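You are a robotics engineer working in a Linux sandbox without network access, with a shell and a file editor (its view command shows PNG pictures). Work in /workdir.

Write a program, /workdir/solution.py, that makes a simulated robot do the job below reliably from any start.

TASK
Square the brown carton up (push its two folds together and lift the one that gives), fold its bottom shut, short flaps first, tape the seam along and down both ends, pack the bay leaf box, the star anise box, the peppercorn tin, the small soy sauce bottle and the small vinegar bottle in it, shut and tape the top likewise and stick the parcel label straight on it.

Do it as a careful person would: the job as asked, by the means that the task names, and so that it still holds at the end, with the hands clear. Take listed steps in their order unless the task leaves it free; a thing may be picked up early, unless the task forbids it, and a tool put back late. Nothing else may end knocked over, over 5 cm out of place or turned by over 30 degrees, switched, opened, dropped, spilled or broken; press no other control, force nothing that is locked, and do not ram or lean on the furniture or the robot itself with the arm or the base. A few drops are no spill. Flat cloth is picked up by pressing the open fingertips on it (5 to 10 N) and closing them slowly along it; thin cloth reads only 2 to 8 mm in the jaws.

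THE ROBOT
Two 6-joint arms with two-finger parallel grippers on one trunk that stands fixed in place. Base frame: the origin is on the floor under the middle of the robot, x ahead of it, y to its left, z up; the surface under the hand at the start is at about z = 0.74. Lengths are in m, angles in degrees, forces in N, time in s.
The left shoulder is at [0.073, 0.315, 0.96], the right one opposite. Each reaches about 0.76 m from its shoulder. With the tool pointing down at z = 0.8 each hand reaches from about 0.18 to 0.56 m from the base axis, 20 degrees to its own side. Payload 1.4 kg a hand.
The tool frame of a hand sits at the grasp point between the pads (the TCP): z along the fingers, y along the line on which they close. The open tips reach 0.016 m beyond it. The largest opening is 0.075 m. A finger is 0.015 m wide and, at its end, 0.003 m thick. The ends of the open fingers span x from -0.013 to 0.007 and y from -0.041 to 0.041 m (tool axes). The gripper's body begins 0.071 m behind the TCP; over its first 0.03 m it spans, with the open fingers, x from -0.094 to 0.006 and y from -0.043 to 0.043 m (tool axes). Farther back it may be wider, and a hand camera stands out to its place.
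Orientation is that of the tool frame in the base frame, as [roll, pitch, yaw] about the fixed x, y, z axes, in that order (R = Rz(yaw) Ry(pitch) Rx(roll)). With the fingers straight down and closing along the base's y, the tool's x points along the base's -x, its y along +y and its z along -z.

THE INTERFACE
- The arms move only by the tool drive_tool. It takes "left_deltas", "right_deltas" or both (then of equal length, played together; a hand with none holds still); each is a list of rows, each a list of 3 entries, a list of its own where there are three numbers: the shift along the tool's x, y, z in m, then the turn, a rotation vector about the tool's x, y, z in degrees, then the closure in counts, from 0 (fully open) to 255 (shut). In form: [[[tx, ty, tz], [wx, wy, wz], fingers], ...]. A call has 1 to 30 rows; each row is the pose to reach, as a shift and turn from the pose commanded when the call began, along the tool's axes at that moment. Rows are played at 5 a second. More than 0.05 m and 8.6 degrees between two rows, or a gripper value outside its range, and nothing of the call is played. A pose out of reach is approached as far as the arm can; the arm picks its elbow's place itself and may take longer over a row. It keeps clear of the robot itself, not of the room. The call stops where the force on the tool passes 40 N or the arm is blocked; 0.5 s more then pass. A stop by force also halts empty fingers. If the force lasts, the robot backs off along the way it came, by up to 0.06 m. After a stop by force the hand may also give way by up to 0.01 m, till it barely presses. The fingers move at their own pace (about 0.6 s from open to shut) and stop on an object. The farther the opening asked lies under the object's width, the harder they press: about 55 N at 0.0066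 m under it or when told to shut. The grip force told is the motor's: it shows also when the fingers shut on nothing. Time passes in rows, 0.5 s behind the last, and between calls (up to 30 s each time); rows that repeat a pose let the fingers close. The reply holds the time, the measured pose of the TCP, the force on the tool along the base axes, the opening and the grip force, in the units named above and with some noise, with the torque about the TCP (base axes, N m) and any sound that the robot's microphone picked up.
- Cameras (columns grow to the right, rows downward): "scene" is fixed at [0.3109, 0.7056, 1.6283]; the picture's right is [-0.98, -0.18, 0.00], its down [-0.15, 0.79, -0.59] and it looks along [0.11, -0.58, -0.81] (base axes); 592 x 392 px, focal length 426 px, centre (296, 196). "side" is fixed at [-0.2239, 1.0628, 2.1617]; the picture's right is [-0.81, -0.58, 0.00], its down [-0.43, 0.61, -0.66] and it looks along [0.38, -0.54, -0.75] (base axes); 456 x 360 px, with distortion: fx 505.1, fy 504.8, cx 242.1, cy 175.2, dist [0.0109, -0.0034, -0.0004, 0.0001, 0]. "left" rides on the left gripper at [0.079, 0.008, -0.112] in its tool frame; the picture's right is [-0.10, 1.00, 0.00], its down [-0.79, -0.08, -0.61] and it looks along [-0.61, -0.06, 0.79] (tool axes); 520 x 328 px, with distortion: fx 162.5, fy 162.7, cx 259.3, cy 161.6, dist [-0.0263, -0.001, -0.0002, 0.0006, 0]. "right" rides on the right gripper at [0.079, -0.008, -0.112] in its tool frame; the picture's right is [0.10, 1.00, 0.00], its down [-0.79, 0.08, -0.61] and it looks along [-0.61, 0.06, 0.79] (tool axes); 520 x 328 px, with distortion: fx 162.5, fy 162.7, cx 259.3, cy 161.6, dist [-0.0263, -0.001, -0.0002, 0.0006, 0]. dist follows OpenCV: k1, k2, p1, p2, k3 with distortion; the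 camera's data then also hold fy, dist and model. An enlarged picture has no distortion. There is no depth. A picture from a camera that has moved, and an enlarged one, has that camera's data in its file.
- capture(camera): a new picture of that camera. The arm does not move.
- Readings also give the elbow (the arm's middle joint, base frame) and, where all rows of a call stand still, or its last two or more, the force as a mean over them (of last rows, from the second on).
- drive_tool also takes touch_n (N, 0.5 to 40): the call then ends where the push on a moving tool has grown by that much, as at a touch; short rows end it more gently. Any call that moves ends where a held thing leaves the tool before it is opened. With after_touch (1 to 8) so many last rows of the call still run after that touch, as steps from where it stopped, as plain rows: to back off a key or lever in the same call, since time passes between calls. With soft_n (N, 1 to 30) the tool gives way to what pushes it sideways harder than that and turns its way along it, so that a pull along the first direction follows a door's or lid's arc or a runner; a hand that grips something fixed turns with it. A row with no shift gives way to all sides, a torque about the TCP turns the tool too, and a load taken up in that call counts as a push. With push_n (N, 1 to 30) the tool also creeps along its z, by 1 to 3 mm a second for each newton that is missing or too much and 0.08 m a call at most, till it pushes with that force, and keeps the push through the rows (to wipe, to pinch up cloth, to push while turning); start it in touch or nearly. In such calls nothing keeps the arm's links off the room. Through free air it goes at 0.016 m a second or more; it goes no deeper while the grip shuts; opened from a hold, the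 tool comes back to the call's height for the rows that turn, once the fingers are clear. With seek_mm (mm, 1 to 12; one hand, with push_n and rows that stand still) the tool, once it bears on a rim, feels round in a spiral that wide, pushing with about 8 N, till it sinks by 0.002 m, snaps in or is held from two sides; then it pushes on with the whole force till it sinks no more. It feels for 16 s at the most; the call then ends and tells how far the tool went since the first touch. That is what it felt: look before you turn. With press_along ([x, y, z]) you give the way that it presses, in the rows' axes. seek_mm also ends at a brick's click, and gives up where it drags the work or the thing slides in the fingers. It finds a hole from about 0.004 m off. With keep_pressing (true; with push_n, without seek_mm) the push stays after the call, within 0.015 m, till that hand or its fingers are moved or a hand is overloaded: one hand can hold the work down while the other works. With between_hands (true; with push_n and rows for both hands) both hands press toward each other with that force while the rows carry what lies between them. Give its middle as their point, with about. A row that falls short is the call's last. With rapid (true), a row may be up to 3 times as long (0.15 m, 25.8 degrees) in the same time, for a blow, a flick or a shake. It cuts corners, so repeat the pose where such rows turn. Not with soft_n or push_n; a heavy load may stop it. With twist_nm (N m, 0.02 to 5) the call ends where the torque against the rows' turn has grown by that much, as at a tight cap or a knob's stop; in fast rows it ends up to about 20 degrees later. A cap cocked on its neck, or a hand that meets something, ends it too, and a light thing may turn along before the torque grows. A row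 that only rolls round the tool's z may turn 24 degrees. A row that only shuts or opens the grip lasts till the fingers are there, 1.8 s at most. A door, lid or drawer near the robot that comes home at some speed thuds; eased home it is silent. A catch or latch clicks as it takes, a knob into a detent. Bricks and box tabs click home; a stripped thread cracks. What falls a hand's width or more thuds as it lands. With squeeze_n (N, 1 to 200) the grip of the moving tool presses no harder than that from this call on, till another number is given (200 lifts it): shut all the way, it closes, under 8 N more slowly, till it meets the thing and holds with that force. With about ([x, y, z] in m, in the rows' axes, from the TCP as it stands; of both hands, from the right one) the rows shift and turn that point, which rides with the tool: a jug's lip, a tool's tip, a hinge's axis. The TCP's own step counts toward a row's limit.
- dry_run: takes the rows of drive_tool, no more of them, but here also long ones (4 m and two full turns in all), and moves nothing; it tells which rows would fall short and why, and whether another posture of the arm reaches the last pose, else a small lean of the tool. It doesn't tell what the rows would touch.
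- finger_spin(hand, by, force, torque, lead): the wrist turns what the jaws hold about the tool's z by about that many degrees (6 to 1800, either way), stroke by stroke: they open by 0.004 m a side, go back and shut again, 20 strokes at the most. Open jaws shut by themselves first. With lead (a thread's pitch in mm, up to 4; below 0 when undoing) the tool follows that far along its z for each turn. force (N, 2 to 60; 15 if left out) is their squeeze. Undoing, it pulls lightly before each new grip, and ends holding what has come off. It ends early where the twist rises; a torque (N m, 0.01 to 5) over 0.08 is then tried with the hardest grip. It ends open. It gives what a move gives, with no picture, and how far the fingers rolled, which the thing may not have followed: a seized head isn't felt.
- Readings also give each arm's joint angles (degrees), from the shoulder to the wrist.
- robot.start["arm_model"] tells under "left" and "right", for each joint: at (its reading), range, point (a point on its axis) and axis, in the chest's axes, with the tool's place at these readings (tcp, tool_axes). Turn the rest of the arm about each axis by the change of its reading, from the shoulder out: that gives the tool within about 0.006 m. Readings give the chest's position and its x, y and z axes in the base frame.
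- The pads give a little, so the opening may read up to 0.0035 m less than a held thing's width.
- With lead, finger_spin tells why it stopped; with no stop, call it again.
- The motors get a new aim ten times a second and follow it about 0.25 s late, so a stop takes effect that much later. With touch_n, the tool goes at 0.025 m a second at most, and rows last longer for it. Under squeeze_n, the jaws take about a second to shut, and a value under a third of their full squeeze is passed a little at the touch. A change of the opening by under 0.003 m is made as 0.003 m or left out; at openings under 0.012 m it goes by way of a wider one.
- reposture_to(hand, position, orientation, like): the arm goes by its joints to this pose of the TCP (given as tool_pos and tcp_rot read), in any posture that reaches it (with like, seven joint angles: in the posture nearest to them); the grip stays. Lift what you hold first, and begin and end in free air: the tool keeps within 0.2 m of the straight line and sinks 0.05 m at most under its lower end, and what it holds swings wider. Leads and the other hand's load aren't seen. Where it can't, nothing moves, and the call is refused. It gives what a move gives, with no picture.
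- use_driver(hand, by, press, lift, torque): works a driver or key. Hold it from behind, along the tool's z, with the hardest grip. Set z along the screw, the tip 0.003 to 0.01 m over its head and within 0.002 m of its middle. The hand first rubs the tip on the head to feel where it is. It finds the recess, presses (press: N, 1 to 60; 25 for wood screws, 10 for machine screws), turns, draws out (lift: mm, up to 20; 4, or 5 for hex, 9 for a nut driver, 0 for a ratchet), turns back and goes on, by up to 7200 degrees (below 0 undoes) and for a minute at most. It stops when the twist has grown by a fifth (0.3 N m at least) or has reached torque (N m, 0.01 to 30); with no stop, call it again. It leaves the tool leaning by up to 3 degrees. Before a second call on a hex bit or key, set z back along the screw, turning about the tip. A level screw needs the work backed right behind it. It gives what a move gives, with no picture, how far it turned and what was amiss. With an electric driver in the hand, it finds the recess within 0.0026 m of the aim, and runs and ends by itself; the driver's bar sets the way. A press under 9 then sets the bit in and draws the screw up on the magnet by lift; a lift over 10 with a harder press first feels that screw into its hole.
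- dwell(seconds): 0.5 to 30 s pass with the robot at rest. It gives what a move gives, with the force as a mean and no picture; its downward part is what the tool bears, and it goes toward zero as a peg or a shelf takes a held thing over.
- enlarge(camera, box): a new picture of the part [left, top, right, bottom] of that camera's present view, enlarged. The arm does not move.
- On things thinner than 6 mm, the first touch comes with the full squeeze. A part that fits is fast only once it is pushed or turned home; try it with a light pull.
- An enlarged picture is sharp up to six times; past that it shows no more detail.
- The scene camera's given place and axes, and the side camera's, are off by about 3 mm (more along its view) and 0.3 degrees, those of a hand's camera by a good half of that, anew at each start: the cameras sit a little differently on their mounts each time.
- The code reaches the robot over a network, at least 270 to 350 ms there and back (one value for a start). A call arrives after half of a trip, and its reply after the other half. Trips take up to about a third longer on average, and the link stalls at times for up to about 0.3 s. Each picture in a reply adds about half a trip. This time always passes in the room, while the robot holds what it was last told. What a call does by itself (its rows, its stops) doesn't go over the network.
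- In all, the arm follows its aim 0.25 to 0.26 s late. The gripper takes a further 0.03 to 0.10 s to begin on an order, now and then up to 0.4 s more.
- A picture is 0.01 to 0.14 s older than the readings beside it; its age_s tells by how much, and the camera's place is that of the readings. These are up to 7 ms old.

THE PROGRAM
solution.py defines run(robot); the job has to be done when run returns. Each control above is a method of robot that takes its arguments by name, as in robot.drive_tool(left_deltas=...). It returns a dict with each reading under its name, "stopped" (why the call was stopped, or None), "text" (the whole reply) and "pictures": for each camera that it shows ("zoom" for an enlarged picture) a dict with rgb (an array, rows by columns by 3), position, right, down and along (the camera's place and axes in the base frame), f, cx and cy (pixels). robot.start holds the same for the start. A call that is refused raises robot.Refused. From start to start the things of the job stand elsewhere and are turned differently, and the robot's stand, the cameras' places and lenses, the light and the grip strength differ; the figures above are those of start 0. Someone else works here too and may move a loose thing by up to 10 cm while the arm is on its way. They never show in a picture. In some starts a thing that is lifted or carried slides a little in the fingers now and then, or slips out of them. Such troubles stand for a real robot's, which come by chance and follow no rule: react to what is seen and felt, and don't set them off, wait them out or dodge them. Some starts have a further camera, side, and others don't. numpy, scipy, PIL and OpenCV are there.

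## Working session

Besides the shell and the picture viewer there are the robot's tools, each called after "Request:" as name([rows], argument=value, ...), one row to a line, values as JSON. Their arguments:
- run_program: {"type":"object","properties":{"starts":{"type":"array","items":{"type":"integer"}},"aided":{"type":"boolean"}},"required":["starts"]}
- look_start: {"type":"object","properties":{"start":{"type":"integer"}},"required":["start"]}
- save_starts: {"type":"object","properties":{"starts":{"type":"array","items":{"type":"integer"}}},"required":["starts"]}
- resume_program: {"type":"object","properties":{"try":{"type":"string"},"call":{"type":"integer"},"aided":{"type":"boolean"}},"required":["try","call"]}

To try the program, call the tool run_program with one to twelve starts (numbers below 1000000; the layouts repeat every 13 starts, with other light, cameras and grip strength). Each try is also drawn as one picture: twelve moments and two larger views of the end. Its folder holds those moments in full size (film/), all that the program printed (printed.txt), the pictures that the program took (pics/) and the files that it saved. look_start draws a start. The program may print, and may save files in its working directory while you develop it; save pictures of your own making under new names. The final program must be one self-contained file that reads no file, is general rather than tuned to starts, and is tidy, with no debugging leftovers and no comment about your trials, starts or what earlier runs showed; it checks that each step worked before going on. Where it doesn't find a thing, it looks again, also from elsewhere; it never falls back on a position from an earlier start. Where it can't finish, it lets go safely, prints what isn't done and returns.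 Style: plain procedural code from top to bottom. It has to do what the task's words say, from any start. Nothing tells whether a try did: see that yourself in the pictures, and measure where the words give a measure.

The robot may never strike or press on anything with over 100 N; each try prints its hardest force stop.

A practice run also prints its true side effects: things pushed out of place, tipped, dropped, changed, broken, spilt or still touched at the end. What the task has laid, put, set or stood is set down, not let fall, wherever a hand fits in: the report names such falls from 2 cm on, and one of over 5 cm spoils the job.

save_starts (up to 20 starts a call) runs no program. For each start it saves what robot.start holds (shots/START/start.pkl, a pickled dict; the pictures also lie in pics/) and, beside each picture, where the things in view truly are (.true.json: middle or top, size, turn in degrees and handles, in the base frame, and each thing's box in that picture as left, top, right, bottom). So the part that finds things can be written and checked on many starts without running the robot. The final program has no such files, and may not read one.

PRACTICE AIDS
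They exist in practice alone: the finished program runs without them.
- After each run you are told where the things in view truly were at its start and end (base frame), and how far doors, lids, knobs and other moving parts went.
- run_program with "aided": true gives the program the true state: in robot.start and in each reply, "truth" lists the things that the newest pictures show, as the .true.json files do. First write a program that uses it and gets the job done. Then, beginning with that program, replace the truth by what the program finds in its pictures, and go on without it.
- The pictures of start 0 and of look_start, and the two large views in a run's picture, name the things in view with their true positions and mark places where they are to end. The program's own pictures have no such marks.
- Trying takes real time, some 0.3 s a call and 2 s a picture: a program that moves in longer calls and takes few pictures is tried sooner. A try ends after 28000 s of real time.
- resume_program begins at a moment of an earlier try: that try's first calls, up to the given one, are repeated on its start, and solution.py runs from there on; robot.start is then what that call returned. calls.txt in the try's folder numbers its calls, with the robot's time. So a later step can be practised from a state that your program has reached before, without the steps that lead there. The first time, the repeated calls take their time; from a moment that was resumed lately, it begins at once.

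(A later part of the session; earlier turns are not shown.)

```bash
cd /workdir; ls; wc -l new/*.py exp/*.py src/*.py
```

```text
__pycache__
exp
last.sh
mk.sh
new
old
pics
runs
shots
solution.py
src
start0
tmp
   115 new/a_base.py
   206 new/b_arm.py
   143 new/c_move.py
   213 new/d_see.py
   158 new/e_things.py
    19 exp/b1.py
    28 exp/c1.py
   337 exp/common.py
    20 exp/e1.py
    24 exp/e2.py
    30 exp/e3.py
    22 exp/e4.py
    16 exp/f1.py
    19 exp/f10.py
    14 exp/f11.py
    22 exp/f12.py
    17 exp/f2.py
    15 exp/f3.py
    22 exp/f4.py
    19 exp/f5.py
    18 exp/f6.py
    53 exp/f7.py
    16 exp/f8.py
    29 exp/f9.py
    24 exp/g1.py
    10 exp/g2.py
     5 exp/g3.py
    14 exp/g4.py
    14 exp/g5.py
    13 exp/g6.py
     9 exp/g7.py
    29 exp/s1.py
    23 exp/s2.py
    26 exp/s3.py
    21 exp/s4.py
    32 exp/s5.py
    32 exp/s6.py
    37 exp/s7.py
    11 exp/t1.py
    13 exp/t2.py
    15 exp/t3.py
    18 exp/t4.py
    19 exp/t5.py
    55 src/base.py
   191 src/body.py
    32 src/box.py
   102 src/dbg.py
    28 src/gun0.py
    36 src/kin.py
   112 src/move.py
  2496 total
```

```bash
cd /workdir; cat new/a_base.py new/b_arm.py
```

```text
"""Squares up a carton, tapes its bottom, packs five goods in it, tapes its top and labels it."""
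import itertools
import math

import cv2
import numpy as np
from scipy.spatial.transform import Rotation as Rot

HANDS = ("left", "right")
SIDE = {"left": 1, "right": -1}
OTHER = {"left": "right", "right": "left"}
X, Y, UP = np.eye(3)
NONE = np.zeros(3)
TABLE = 0.74
S = {}


class Trouble(Exception):
    """A step that did not work."""


# ---------------------------------------------------------------- poses

def unit(v):
    v = np.asarray(v, float)
    return v / np.linalg.norm(v, axis=-1, keepdims=True)


def sin(degrees):
    return np.sin(np.radians(degrees))


def cos(degrees):
    return np.cos(np.radians(degrees))


def wrap(degrees, period=360):
    return (degrees + period / 2) % period - period / 2


def rot(axis, degrees):
    """The turn about a unit axis, for one angle or for many."""
    K = np.array([[0, -axis[2], axis[1]], [axis[2], 0, -axis[0]], [-axis[1], axis[0], 0]])
    a = np.radians(degrees)[..., None, None]
    return np.eye(3) + np.sin(a) * K + (1 - np.cos(a)) * (K @ K)


def pose(p=NONE, R=np.eye(3)):
    p = np.asarray(p, float)
    T = np.zeros(np.broadcast_shapes(p.shape[:-1], R.shape[:-2]) + (4, 4))
    T[..., :3, :3], T[..., :3, 3], T[..., 3, 3] = R, p, 1
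    return T


def inv(T):
    return pose(-T[:3, :3].T @ T[:3, 3], T[:3, :3].T)


def apply(T, p):
    return np.asarray(p, float) @ T[:3, :3].T + T[:3, 3]


def moved(T, shift):
    return pose(T[..., :3, 3] + shift, T[..., :3, :3])


def backed(T, distance):
    return T @ pose([0, 0, -distance])


def rotvec(R):
    return np.degrees(Rot.from_matrix(R).as_rotvec())


def nudge(six):
    """The pose of a small shift (m) and turn (radians)."""
    return pose(six[:3], Rot.from_rotvec(six[3:]).as_matrix())


def aim(along, closing):
    """Tool axes for fingers that point along one direction and close along another."""
    z = unit(along)
    y = unit(np.asarray(closing, float) - z * np.dot(closing, z))
    return np.column_stack([np.cross(y, z), y, z])


def leaning(heading, tilt, roll=0.0):
    """Tool axes for fingers that lean from straight down toward a heading; with no roll they close across it."""
    return rot(UP, heading) @ rot(Y, -tilt) @ np.diag([-1.0, 1, -1]) @ rot(UP, roll)


def placed(x, y, z, yaw):
    return pose([x, y, z], rot(UP, yaw))


def yaw_of(T):
    return math.degrees(math.atan2(T[1, 0], T[0, 0]))


def blend(A, B, s):
    w = Rot.from_matrix(A[:3, :3].T @ B[:3, :3]).as_rotvec()
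    return pose(A[:3, 3] + s * (B[:3, 3] - A[:3, 3]), A[:3, :3] @ Rot.from_rotvec(w * s).as_matrix())


def apart(A, B):
    """The distance and the angle between two poses."""
    return np.linalg.norm(B[:3, 3] - A[:3, 3]), np.linalg.norm(rotvec(A[:3, :3].T @ B[:3, :3]))


def line(A, B, step=0.03, turn=7.0):
    distance, angle = apart(A, B)
    n = max(1, math.ceil(distance / step), math.ceil(angle / turn))
    return [blend(A, B, (i + 1) / n) for i in range(n)]


# ---------------------------------------------------------------- the arms and the room they need

JOINTS = [0, 1, 3, 4, 5, 6]
STIFFNESS = np.array([80.0, 80, 80, 10, 10, 10])
TIP = np.array([-0.003, 0.0, 0.016])
WRIST = np.array([-0.044, 0.0, -0.1663])
UPPER, FORE, KNEE, NECK = 0.264, 0.245, 0.06, 0.0741
READ, ARM = {}, {}


def load_arms(start):
    """READ holds the arms as their motors tell them, ARM as they truly are once they have been measured."""
    chest = pose(start["chest position"], np.array(start["chest axes"], float).T)
    for hand in HANDS:
        model = start["arm_model"][hand]
        low, high = np.array(model["range"], float)[JOINTS].T
        READ[hand] = dict(
            side=SIDE[hand], at=np.array(model["at"], float)[JOINTS], low=low, high=high, off=np.zeros(6), seat=pose(),
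            point=apply(chest, np.array(model["point"])[JOINTS]), axis=unit(np.array(model["axis"])[JOINTS]) @ chest[:3, :3].T,
            tool=chest @ pose(model["tcp"], Rot.from_matrix(np.array(model["tool_axes"], float).T).as_matrix()))
        ARM[hand] = dict(READ[hand], mount=pose())


def forward(arm, q):
    """Tool poses, joint points and joint axes for one set of joint angles or for many."""
    turns = np.asarray(q, float) + arm["off"] - arm["at"]
    T, points, axes = arm["seat"] + np.zeros(turns.shape[:-1] + (4, 4)), [], []
    for j, (point, axis) in enumerate(zip(arm["point"], arm["axis"])):
        points.append(T[..., :3, :3] @ point + T[..., :3, 3])
        axes.append(T[..., :3, :3] @ axis)
        R = rot(axis, turns[..., j])
        T = T @ pose(point - R @ point, R)
    return T @ arm["tool"], np.stack(points, -2), np.stack(axes, -2)


def postures(arm, T):
    """Joint angles, their distance from the joints' ends and balls that fill the links, for many tool poses."""
    T = inv(arm["seat"]) @ T
    R, foot = T[:, :3, :3], np.r_[arm["point"][0, :2], arm["point"][1, 2]]
    wrist = T[:, :3, 3] + R @ WRIST
    h = np.arctan2(wrist[:, 1] - foot[1], wrist[:, 0] - foot[0])
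    out, across = np.column_stack([np.cos(h), np.sin(h), 0 * h]), np.column_stack([-np.sin(h), np.cos(h), 0 * h])
    yaw = np.arcsin(np.clip((R[:, :, 2] * across).sum(1), -1, 1))
    pitch = np.arctan2(-R[:, 2, 2], (R[:, :, 2] * out).sum(1))

    def slope(angle):
        return out * np.sin(angle)[:, None] + UP * np.cos(angle)[:, None]

    top, shoulder = slope(pitch), foot + 0.02 * out
    roll = np.arctan2((R[:, :, 1] * top).sum(1), -(R[:, :, 0] * top).sum(1))
    joint4 = wrist - NECK * slope(pitch + math.pi / 2)
    r, z, fore = ((joint4 - shoulder) * out).sum(1), joint4[:, 2] - foot[2], math.hypot(FORE, KNEE)
    bend = np.arccos(np.clip((r ** 2 + z ** 2 - UPPER ** 2 - fore ** 2) / (2 * UPPER * fore), -1, 1))
    lean = np.arctan2(r, z) - np.arctan2(fore * np.sin(bend), UPPER + fore * np.cos(bend))
    third, side = bend + math.atan2(KNEE, FORE), arm["side"]
    q = np.degrees(np.column_stack([-side * h, lean, third, pitch - lean - third + math.pi / 2, math.pi / 2 + side * yaw, -side * roll])) - arm["off"]
    room = np.minimum(np.minimum(q - arm["low"], arm["high"] - q).min(1), q[:, 2] - 30)
    elbow = shoulder + UPPER * slope(lean)
    knee = elbow + KNEE * slope(lean + third - math.pi / 2)
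    links = [wrist + 0.045 * top, wrist + 0.065 * top, joint4 + 0.012 * across, joint4 - 0.012 * across, (joint4 + wrist) / 2 + 0.02 * top, elbow]
    links += [joint4 + s * (knee - joint4) for s in np.linspace(0.15, 1, 6)]
    return q, room, apply(arm["seat"], np.stack(links, 1))


LINK_RADII = np.array([0.036, 0.036, 0.04, 0.04, 0.033, 0.055] + [0.037] * 6)


def inverse(arm, T):
    return postures(arm, T[None])[0][0]


def heading(hand, p):
    d = np.asarray(p, float) - ARM[hand]["point"][0]
    return math.degrees(math.atan2(d[1], d[0]))


def beads(a, b, radius, end_radius=None, n=None):
    """A row of balls (x, y, z, radius) from one point to another."""
    n = n or max(2, math.ceil(np.linalg.norm(np.subtract(b, a)) / max(radius, 0.012)) + 1)
    return np.column_stack([np.linspace(a, b, n), np.linspace(radius, end_radius or radius, n)])


def hand_balls(opening):
    """Balls that fill the gripper and its camera, in the tool frame."""
    parts = []
    for side in (-1, 1):
        y = side * opening / 2
        parts.append(beads([0.003, y + side * 0.002, 0.014], [-0.005, y + side * 0.013, -0.062], 0.002, 0.012, 7))
        parts.append(beads([-0.009, y + side * 0.002, 0.014], [-0.076, y + side * 0.013, -0.062], 0.002, 0.012, 8))
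        parts.append(beads([-0.016, y + side * 0.007, -0.02], [-0.04, y + side * 0.013, -0.062], 0.007, 0.012, 3))
    parts += [beads([x, -0.031, -0.086], [x, 0.031, -0.086], 0.016, n=4) for x in (-0.008, -0.044, -0.080)]
    parts += [beads([-0.044, 0, -0.115], [-0.044, 0, -0.17], 0.033), beads([0.0, 0, -0.125], [0.06, 0, -0.12], 0.008, n=5), [[0.085, 0, -0.119, 0.021]]]
    return np.vstack(parts)


def carried(T, balls):
    return np.column_stack([apply(T, balls[:, :3]), balls[:, 3:]])


def outline(hand, T):
    """A few big balls round a hand and its forearm, for the other hand to keep off."""
    own = np.array([[-0.006, 0, -0.002, 0.018], [-0.02, 0, -0.035, 0.032], [-0.044, 0, -0.08, 0.06], [-0.044, 0, -0.14, 0.038],
                    [0.03, 0, -0.122, 0.02], [0.085, 0, -0.119, 0.022]])
    return np.vstack([carried(T, own), np.column_stack([postures(ARM[hand], T[None])[2][0], LINK_RADII])])


def block(T, low, high):
    """A box between two corners in frame T, as the inverse of its middle's pose and its half sizes."""
    low, high = np.asarray(low, float), np.asarray(high, float)
    return inv(T @ pose((low + high) / 2)).astype(np.float32), (np.abs(high - low) / 2).astype(np.float32)


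TRUNK = [block(pose(), [-0.15, -0.45, 0.86], [0.15, 0.45, 0.9]), block(pose(), [-0.06, -0.05, 0.9], [0.06, 0.05, 1.8])]


def gaps(points, blocks):
    """Distances from points to the nearest block, below zero inside it."""
    flat = points.reshape(-1, 3).T.astype(np.float32)
    least = np.ones(flat.shape[1], np.float32)
    for back, half in blocks:
        d = np.abs(back[:3, :3] @ flat + back[:3, 3:]) - half[:, None]
        least = np.minimum(least, np.sqrt((np.maximum(d, 0) ** 2).sum(0)) + np.minimum(d.max(0), 0))
    return least.reshape(points.shape[:-1])


def ease(hand, T, blocks, balls=(), opening=0.0, load=None, spare=0.02, touch=0.022):
    """How freely an arm takes each of many tool poses: 1 with room to spare, 0 at a joint's end or a touch.

    The fingertips may come as near as they like, by the measure of touch; load holds balls for what is in the hand."""
    q, room, links = postures(ARM[hand], T)
    score = np.minimum(np.minimum(room / 14, 0.55 + room / 90), 1)
    fit = np.flatnonzero(score > -0.5)
    own = hand_balls(opening)
    radii = own[:, 3] - np.clip(touch - 0.25 * np.hypot(own[:, 0] - TIP[0], own[:, 2] - TIP[2]), 0, 1)
    if load is not None:
        own, radii = np.vstack([own, load]), np.r_[radii, load[:, 3]]
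    middles = np.concatenate([T[fit, None, :3, 3] + own[:, :3] @ T[fit, :3, :3].transpose(0, 2, 1), links[fit]], 1)
    clear = (gaps(middles, list(blocks) + TRUNK) - np.r_[radii, LINK_RADII]).min(1)
    for ball in balls:
        clear = np.minimum(clear, (np.linalg.norm(middles - ball[:3], axis=2) - np.r_[own[:, 3], LINK_RADII]).min(1) - ball[3] - 0.005)
    score[fit] = np.minimum(score[fit], clear / spare)
    return score


def attitudes(ahead):
    """Tool axes spread evenly over what a wrist can do when its arm points along a heading."""
    ways = [(0, 0)] + [(h, tilt) for tilt in range(12, 97, 12) for h in np.linspace(-180, 180, round(30 * sin(tilt)), endpoint=False) if -tilt * cos(h) < 25]
    return np.concatenate([leaning(ahead + h, tilt, h + np.arange(-120.0, 121, 15)) for h, tilt in ways])


def sweep(hand, stops, R, point, wish, opening):
    """Tool poses, with axes out of R, that take a point of the hand through stops (place, blocks, balls) with much room and little turning."""
    offsets = np.einsum("nij,nj->ni", R, point)
    flat = R.reshape(len(R), 9).astype(np.float32)
    turn = np.degrees(np.arccos(np.clip((flat @ flat.T - 1) / 2, -1, 1)))
    step = (turn / 60) ** 2 + turn / 150 + 50 * (turn > 32)
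    total, came, scores = 0, [], []
    for i, (place, blocks, balls) in enumerate(stops):
        scores.append(ease(hand, pose(place - offsets, R), blocks, balls, opening, spare=0.035))
        if i:
            came.append((total[:, None] + step).argmin(0))
            total = (total[:, None] + step).min(0)
        total = total + 4 * (1 - scores[-1]) ** 2 + 20 * (scores[-1] < 0) + wish(i)
    picks = [total.argmin()]
    for back in came[::-1]:
        picks.insert(0, back[picks[0]])
    return [pose(stop[0] - offsets[k], R[k]) for stop, k in zip(stops, picks)], min(score[k] for score, k in zip(scores, picks))


def passage(hand, A, B, blocks, balls, opening, load):
    """Tool poses from A to B along a curve of joint angles that keeps clear of everything, and the least room on the way."""
    arm = ARM[hand]
    qa, qb = inverse(arm, A), inverse(arm, B)

    def curves(bends, n):
        s = np.linspace(0, 1, n)[None, :, None]
        return qa + s * (qb - qa) + sum(np.sin((k + 1) * math.pi * s) * bends[:, None, k] for k in range(3))

    def judge(bends, n=24):
        q = curves(bends, n)
        T = forward(arm, q)[0]
        score = ease(hand, T.reshape(-1, 4, 4), blocks, balls, opening, load, 0.04, 0.0).reshape(len(bends), n)
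        P = T[..., :3, 3]
        want = np.minimum(1, np.minimum(*[np.maximum(score[:, [i]], 0) + np.linalg.norm(P - P[:, [i]], axis=2) / 0.07 for i in (0, -1)]))
        lack = np.maximum(want - score, 0)
        steps = np.linalg.norm(np.diff(P, axis=1), axis=2) + np.linalg.norm(np.diff(q, axis=1), axis=2) / 500
        return 3 * (lack ** 2).sum(1) + 3 * lack.max(1) + n * (steps ** 2).sum(1), lack.max(1), score[:, 1:-1].min(1)

    dice, best = np.random.default_rng(0), np.zeros((3, 6))
    cost, lack, room = (v[0] for v in judge(best[None]))
    for turn in range(24):
        if lack < min(0.05 * (turn + 1), 0.45):
            break
        spread = np.outer([1, 0.4, 0.15], [14, 18, 22, 25, 20, 20]) * 0.75 ** (turn % 8)
        bends = best + spread * dice.normal(size=(48, 3, 6)) * dice.uniform(0.2, 1.3, (48, 1, 1))
        costs, lacks, rooms = judge(bends)
        k = costs.argmin()
        if costs[k] < cost:
            best, cost, lack, room = bends[k], costs[k], lacks[k], rooms[k]
    T = forward(arm, curves(best[None], 200)[0])[0]
    turns = Rot.from_matrix(T[1:, :3, :3] @ T[:-1, :3, :3].transpose(0, 2, 1)).magnitude()
    way = np.r_[0, np.cumsum(np.maximum(np.linalg.norm(np.diff(T[:, :3, 3], axis=0), axis=1) / 0.035, turns / 0.125))]
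    s = np.linspace(0, 1, math.ceil(way[-1]) + 3)[1:-1]
    return list(T[np.searchsorted(way, way[-1] * (s - 0.06 * np.sin(2 * math.pi * s)))]) + [B], room
```

```bash
cd /workdir; cat new/c_move.py new/d_see.py
```

```text
# ---------------------------------------------------------------- moving

WIDE = 0.075


def begin(robot):
    load_arms(robot.start)
    S.update(robot=robot, reply=robot.start, opening={hand: WIDE for hand in HANDS}, trim={hand: NONE for hand in HANDS}, load={hand: None for hand in HANDS})
    S["sent"] = {hand: read_pose(hand) for hand in HANDS}


def read_pose(hand):
    reply = S["reply"]
    return pose(reply[hand + "_tool_pos"], Rot.from_euler("xyz", reply[hand + "_tcp_rot"], degrees=True).as_matrix())


def truly(hand, T):
    return forward(ARM[hand], inverse(READ[hand], T))[0]


def as_read(hand, T):
    """The pose to ask for so that the tool truly comes to T, kept within the joints' ends."""
    arm = READ[hand]
    return forward(arm, np.clip(inverse(ARM[hand], T), np.maximum(arm["low"] + 1.5, [-999, -999, 19, -999, -999, -999]), arm["high"] - 1.5))[0]


def here(hand):
    return truly(hand, read_pose(hand))


def told(hand):
    return truly(hand, S["sent"][hand])


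def tip_of(hand):
    return apply(here(hand), TIP)


def width(hand):
    return S["reply"][hand + "_grip_width"]


def tip_at(place, R, point=TIP):
    return pose(place - R @ point, R)


def play(paths, **options):
    """Plays lists of tool poses, one list for each hand that moves; a stop on the way is trouble."""
    fine = {hand: [S["sent"][hand]] for hand in paths}
    for i in range(max(len(path) for path in paths.values())):
        legs = {hand: (fine[hand][-1], as_read(hand, path[min(i, len(path) - 1)])) for hand, path in paths.items()}
        n = max(len(line(A, B, 0.045, 8.0)) for A, B in legs.values())
        for hand, (A, B) in legs.items():
            fine[hand] += [blend(A, B, (k + 1) / n) for k in range(n)]
    for first in range(1, len(fine[hand]), 30):
        rows = {}
        for hand, path in fine.items():
            closure = round(255 * (1 - S["opening"][hand] / WIDE))
            deltas = [inv(path[first - 1]) @ T for T in path[first:first + 30]]
            rows[hand + "_deltas"] = [[D[:3, 3].tolist(), rotvec(D[:3, :3]).tolist(), closure] for D in deltas]
            S["sent"][hand] = path[first:first + 30][-1]
        S["reply"] = S["robot"].drive_tool(**rows, **options)
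        after_call(paths)  #dbg
        why = S["reply"]["stopped"] or ("out of reach" if "out of reach" in S["reply"]["text"] else None)
        if why:
            for hand in HANDS if S["reply"]["stopped"] else paths:
                S["sent"][hand] = read_pose(hand)
            raise Trouble(f"the arm stopped ({why})")


def route(hand, goals, step=0.03, turn=7.0):
    return [T for A, B in zip([told(hand)] + list(goals), goals) for T in line(A, B, step, turn)]


def go(hand, *goals, step=0.03, turn=7.0):
    play({hand: route(hand, goals, step, turn)})


def together(goals, step=0.025, turn=7.0):
    play({hand: route(hand, way, step, turn) for hand, way in goals.items()})


def settle(hand, T, tries=2):
    """Makes up for the joints' friction until the tool rests at T."""
    for _ in range(tries):
        now, C = here(hand), told(hand)
        if np.linalg.norm(apply(T, TIP) - apply(now, TIP)) < 0.002:
            break
        go(hand, moved(C, apply(T, TIP) - apply(now, TIP)))


def jaws(hand, opening, **options):
    S["opening"][hand] = opening
    play({hand: [told(hand)] * 2}, **options)


def wait(seconds):
    S["reply"] = S["robot"].dwell(seconds=seconds)


def way_to(hand, T, blocks, opening=None, other=None):
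    """A clear path for a hand, past the other hand where it is or where it is said to be."""
    opening = S["opening"][hand] if opening is None else opening
    balls = outline(OTHER[hand], here(OTHER[hand]) if other is None else other)
    if S["load"][OTHER[hand]] is not None:
        balls = np.vstack([balls, carried(here(OTHER[hand]), S["load"][OTHER[hand]])])
    path, room = passage(hand, told(hand), T, blocks, balls, max(opening, width(hand)), S["load"][hand])
    if room < 0.2: log("  travel", hand, "room", round(room, 2))  #dbg
    S["opening"][hand], S["trim"][hand] = opening, NONE
    return path


def travel(hand, T, blocks, opening=None):
    play({hand: way_to(hand, T, blocks, opening)})


def pushing(hand, T, force=NONE, moment=NONE):
    """The pose to ask for so that the soft joints hold the tool at T while it gives this force and moment."""
    q = inverse(ARM[hand], T)
    _, points, axes = forward(ARM[hand], q)
    torque = np.cross(axes, T[:3, 3] - points) @ force + axes @ moment
    return forward(ARM[hand], q + np.degrees(torque / STIFFNESS))[0]


def effort(T, force=NONE, moment=NONE, free=NONE, point=TIP):
    """What a hand is to do: be at T and push; along free, the work decides where its point comes to rest."""
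    return T, force, moment, free, point


def servo(efforts, step=0.008):
    """One step of pushing, for one hand or both; learns from where they come to rest and returns by how much they miss."""
    together({hand: [moved(pushing(hand, T, force, moment), S["trim"][hand])] for hand, (T, force, moment, _, _) in efforts.items()}, step, 5.0)
    misses = {}
    for hand, (T, _, _, free, point) in efforts.items():
        misses[hand] = miss = apply(here(hand), point) - apply(T, point)
        S["trim"][hand] = np.clip(S["trim"][hand] - 0.7 * (miss - free * (miss @ free)), -0.035, 0.035)
    return misses


def rest_pose(hand):
    return pose([0.27, SIDE[hand] * 0.33, 1.0], leaning(0, 22))


# ---------------------------------------------------------------- pictures

LENS = np.array([0.079, 0.0, -0.112])


def about(point, six):
    return pose(point) @ nudge(six) @ pose(-point)


def camera_pose(picture):
    """Where the camera truly was: its given pose, put right by what is known of the arm or the stand."""
    camera, given = picture["camera"], picture["given"]
    if camera not in HANDS:
        return S["stands"][camera] @ given
    return truly(camera, picture["read"]) @ ARM[camera]["mount"] @ inv(picture["read"]) @ given


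def robot_balls():
    balls = []
    for hand in HANDS:
        T = here(hand)
        q, _, links = postures(ARM[hand], T[None])
        points = forward(ARM[hand], q[0])[1]
        balls += [carried(T, hand_balls(width(hand))), np.column_stack([links[0], LINK_RADII]), beads(points[0], points[1], 0.06), beads(points[1], points[2], 0.045)]
    return np.vstack(balls)


def develop(camera, given, read, balls):
    """A picture without distortion, with its camera's true pose and, for each pixel, how far one sees before the robot is in the way."""
    rgb, f, cx, cy = np.ascontiguousarray(given["rgb"]), given["f"], given["cx"], given["cy"]
    valid = np.ones(rgb.shape[:2], np.uint8)
    if given.get("dist") is not None:
        lens = np.array([[f, 0, cx], [0, given["fy"], cy], [0, 0, 1]])
        cx, cy, size = cx + 20, cy + 10, (rgb.shape[1] + 40, rgb.shape[0] + 20)
        maps = cv2.initUndistortRectifyMap(lens, np.array(given["dist"], float), None, np.array([[f, 0, cx], [0, f, cy], [0, 0, 1]]), size, cv2.CV_32FC1)
        rgb, valid = cv2.remap(rgb, *maps, cv2.INTER_CUBIC, borderMode=cv2.BORDER_REPLICATE), cv2.remap(valid, *maps, cv2.INTER_NEAREST)
    axes = Rot.from_matrix(np.column_stack([given["right"], given["down"], given["along"]])).as_matrix()
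    picture = dict(camera=camera, rgb=rgb, f=f, centre=np.array([cx, cy]), given=pose(given["position"], axes), read=read)
    picture["T"] = camera_pose(picture)
    h, w = valid.shape
    ways = rays(picture, np.stack(np.meshgrid(np.arange(0, w, 3) + 1, np.arange(0, h, 3) + 1), -1)).astype(np.float32)
    sight = np.full(ways.shape[:2], 9.0, np.float32)
    for ball in balls:
        to = (ball[:3] - picture["T"][:3, 3]).astype(np.float32)
        if to @ to > (ball[3] + 0.03) ** 2:
            along = ways @ to
            hit = (along > 0) & (to @ to - along ** 2 < (ball[3] + 0.004) ** 2)
            sight[hit] = np.minimum(sight[hit], along[hit])
    sight = cv2.erode(sight, np.ones((3, 3), np.uint8)).repeat(3, 0).repeat(3, 1)[:h, :w]
    picture["sight"] = sight * cv2.erode(valid, np.ones((5, 5), np.uint8), borderValue=0)
    return picture


def look(camera, middle=None, radius=0.2):
    """A new picture; a fixed camera is enlarged on a place if one is given."""
    if middle is None or camera in HANDS:
        reply = S["robot"].capture(camera=camera)
        given = reply["pictures"][camera]
    else:
        whole = S["whole"][camera]
        uv, distance = project(whole, middle)
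        size = np.array(whole["size"], float)
        half = size / 2 * min(2 * whole["f"] * radius / distance / size[1], 0.99)
        uv = np.clip(uv - whole["shift"], half, size - half)
        reply = S["robot"].enlarge(camera=camera, box=[round(v) for v in np.r_[uv - half, uv + half]])
        given = reply["pictures"]["zoom"]
    picture = develop(camera, given, read_pose(camera) if camera in HANDS else None, robot_balls())
    after_look(reply, picture)  #dbg
    return picture


def project(picture, points):
    """Pixels and distances of points."""
    d = (np.asarray(points) - picture["T"][:3, 3]) @ picture["T"][:3, :3]
    return picture["centre"] + picture["f"] * d[..., :2] / np.maximum(d[..., 2:], 1e-3), np.linalg.norm(d, axis=-1)


def rays(picture, uv):
    xy = (np.asarray(uv) - picture["centre"]) / picture["f"]
    return unit(np.concatenate([xy, np.ones_like(xy[..., :1])], -1)) @ picture["T"][:3, :3].T


def on_level(picture, uv, z):
    way, eye = rays(picture, uv), picture["T"][:3, 3]
    return eye + way * (z - eye[2]) / np.minimum(way[..., 2:], -1e-3)


def sample(image, uv, how=cv2.INTER_LINEAR):
    """An image's values at pixels; zero outside it."""
    flat = np.clip(uv.reshape(-1, 2), -9, 9999).astype(np.float32)
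    padded = np.concatenate([flat, np.zeros((-len(flat) % 256 or 256, 2), np.float32)]).reshape(-1, 256, 2)
    return cv2.remap(image, padded, None, how).reshape((-1,) + image.shape[2:])[:len(flat)].reshape(uv.shape[:-1] + image.shape[2:])


def in_sight(picture, points):
    uv, distance = project(picture, points)
    return sample(picture["sight"], uv, cv2.INTER_NEAREST) > distance + 0.01


# ---------------------------------------------------------------- measuring the arms

SURVEY = [(14, 20, 89, 62, 118, 101), (-23, 34, 94, 73, 54, 70), (-21, 22, 112, 14, 24, 41), (-23, 49, 73, 75, 22, 6),
          (42, -28, 91, 67, 107, -12), (33, 5, 131, 11, 145, -26), (38, 8, 135, 15, 153, -77), (28, 13, 101, 56, 86, -89)]
VIEWS = [aim([0, 0, -1], X)] + [aim([a, b, -0.3], -UP) for a, b in ((1, 0), (0, 1), (0, -1), (-1, 0))]
ARM_DOUBT = [0.008] * 3 + [0.05] * 3 + [0.005] * 3 + [0.007, 0.02, 0.007] + [0.0025] * 3 + [0.004] * 3
STAND_DOUBT = [0.0035] * 3 + [0.005] * 3


def landmarks(picture):
    """Directions (in the camera's axes) and descriptions of the marks in a picture, found in views that are square to the room."""
    sift = cv2.SIFT_create(contrastThreshold=0.012, edgeThreshold=12)
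    grey, free = cv2.cvtColor(picture["rgb"], cv2.COLOR_RGB2GRAY), (picture["sight"] > 5).astype(np.uint8)
    f = 260 if picture["camera"] in HANDS else 330
    n = int(1.1 * f)
    grid = np.stack([*np.meshgrid(np.arange(-n, n) / f, np.arange(-n, n) / f), np.ones((2 * n, 2 * n))], -1)
    ways, looks = [], []
    for view in VIEWS:
        uv = project(picture, picture["T"][:3, 3] + grid @ view.T)[0]
        mask = cv2.erode(sample(free, uv, cv2.INTER_NEAREST), np.ones((9, 9), np.uint8))
        if mask.mean() < 0.03:
            continue
        image = sample(grey, uv, cv2.INTER_CUBIC)
        found = sorted(sift.detect(image, mask), key=lambda mark: -mark.response)[:500]
        marks = [cv2.KeyPoint(*at, size, 0, 0, octave) for at, size, octave in {(m.pt, m.size, m.octave) for m in found if m.size > 2.2}]
        if marks:
            marks, described = sift.compute(image, marks)
            at = (np.array([mark.pt for mark in marks]) - n) / f
            ways.append(unit(np.column_stack([at, np.ones(len(at))])) @ view.T @ picture["T"][:3, :3])
            looks.append(np.sqrt(described / described.sum(1, keepdims=True)))
    return np.vstack(ways), np.vstack(looks)


def skew(a, b, base):
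    """By what angle two lines of sight, from the two ends of a base, miss each other."""
    na, nb = np.cross(base, a), np.cross(base, b)
    return (na * b).sum(-1) / np.sqrt((na ** 2).sum(-1) + (nb ** 2).sum(-1) + 1e-12)


def same_marks(pictures):
    """Rows of (one picture, another, the direction of a mark in the one, its direction in the other)."""
    marks, rows = [landmarks(picture) for picture in pictures], []
    for i, j in itertools.combinations(range(len(pictures)), 2):
        (a, looks_a), (b, looks_b), A, B = marks[i], marks[j], pictures[i]["T"], pictures[j]["T"]
        base = B[:3, 3] - A[:3, 3]
        if np.linalg.norm(base) > 0.04:
            alike = looks_a @ looks_b.T
            k = alike.argmax(1)
            second = np.where(b[k] @ b.T > 0.9997, 0, alike).max(1)
            good = (alike.argmax(0)[k] == np.arange(len(a))) & (1 - alike.max(1) < 0.56 * (1 - second))
            good &= np.abs(skew(a @ A[:3, :3].T, b[k] @ B[:3, :3].T, base)) < 0.11
            if good.sum() >= 5:
                rows += [(i, j, *a[n], *b[k[n]]) for n in np.flatnonzero(good)]
    return np.array(rows).reshape(-1, 8)


def set_flaws(flaws):
    for hand, own in zip(HANDS, flaws[:36].reshape(2, 3, 6)):
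        ARM[hand].update(off=np.degrees(own[0]), seat=about(READ[hand]["point"][0], own[1]), mount=about(LENS, own[2]))
    for (camera, whole), own in zip(S["whole"].items(), flaws[36:].reshape(-1, 6)):
        S["stands"][camera] = about(whole["given"][:3, 3], own)


def solve_flaws(pictures):
    """Finds the joints' offsets and the seats of arms and cameras under which all the pictures agree; returns how many marks bear them out."""
    rows = same_marks(pictures)
    first, second = rows[:, :2].astype(int).T
    doubt = np.array(ARM_DOUBT * 2 + STAND_DOUBT * len(S["whole"]))

    def misses(flaws):
        set_flaws(flaws)
        T = np.array([camera_pose(picture) for picture in pictures])
        A, B = T[first], T[second]
        return skew(np.einsum("nij,nj->ni", A[:, :3, :3], rows[:, 2:5]), np.einsum("nij,nj->ni", B[:, :3, :3], rows[:, 5:]), B[:, :3, 3] - A[:, :3, 3])

    flaws, pair = np.zeros(len(doubt)), first * len(pictures) + second
    for scale in (0.06, 0.04, 0.02, 0.012, 0.008, 0.005, 0.004, 0.004, 0.004):
        miss = misses(flaws)
        slopes = np.column_stack([(misses(flaws + step) - miss) / 1e-5 for step in 1e-5 * np.eye(len(flaws))])
        weight = 1 / (1 + (miss / scale) ** 2) ** 2
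        weight /= scale ** 2 * (1 + np.bincount(pair, weight)[pair] / 15)
        flaws = flaws - np.linalg.solve(slopes.T @ (slopes * weight[:, None]) + np.diag(doubt ** -2), slopes.T @ (weight * miss) + flaws / doubt ** 2)
    good = np.abs(misses(flaws)) < 0.006
    for picture in pictures + list(S["whole"].values()):
        picture["T"] = camera_pose(picture)
    log("flaws", len(rows), good.sum(), np.degrees(flaws[:6]).round(1), np.degrees(flaws[18:24]).round(1))  #dbg
    return good.sum()


def open_cameras():
    S.update(stands={}, whole={})
    for camera, given in S["robot"].start["pictures"].items():
        if camera not in HANDS:
            S["stands"][camera] = pose()
            whole = develop(camera, given, None, robot_balls())
            S["whole"][camera] = dict(whole, size=given["rgb"].shape[1::-1], shift=whole["centre"] - [given["cx"], given["cy"]])


def measure_arms():
    """Looks round with both hands, high over the table, and learns from the pictures where the arms truly are; returns the pictures."""
    high = [block(pose(), [0.2, -1, 0.6], [1.2, 1, 0.85]), block(pose(), [0.58, -0.35, 0.6], [1.2, 0.45, 1.06])]
    for hand in ("right", "left"):
        travel(hand, rest_pose(hand), high)
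    pictures = list(S["whole"].values())
    for shift in (0, 7):
        for q in SURVEY:
            ends = {hand: forward(ARM[hand], np.add(q, [shift, -shift, 0, 0, 0, shift]))[0] for hand in HANDS}
            play({hand: way_to(hand, ends[hand], high + [block(pose(), [-0.3, 0, 0.6], [1, -SIDE[hand], 1.6])]) for hand in HANDS})
            pictures += [look(hand) for hand in HANDS]
        if solve_flaws(pictures) > 500:
            return pictures
    raise Trouble("the pictures do not show where the arms are")
```

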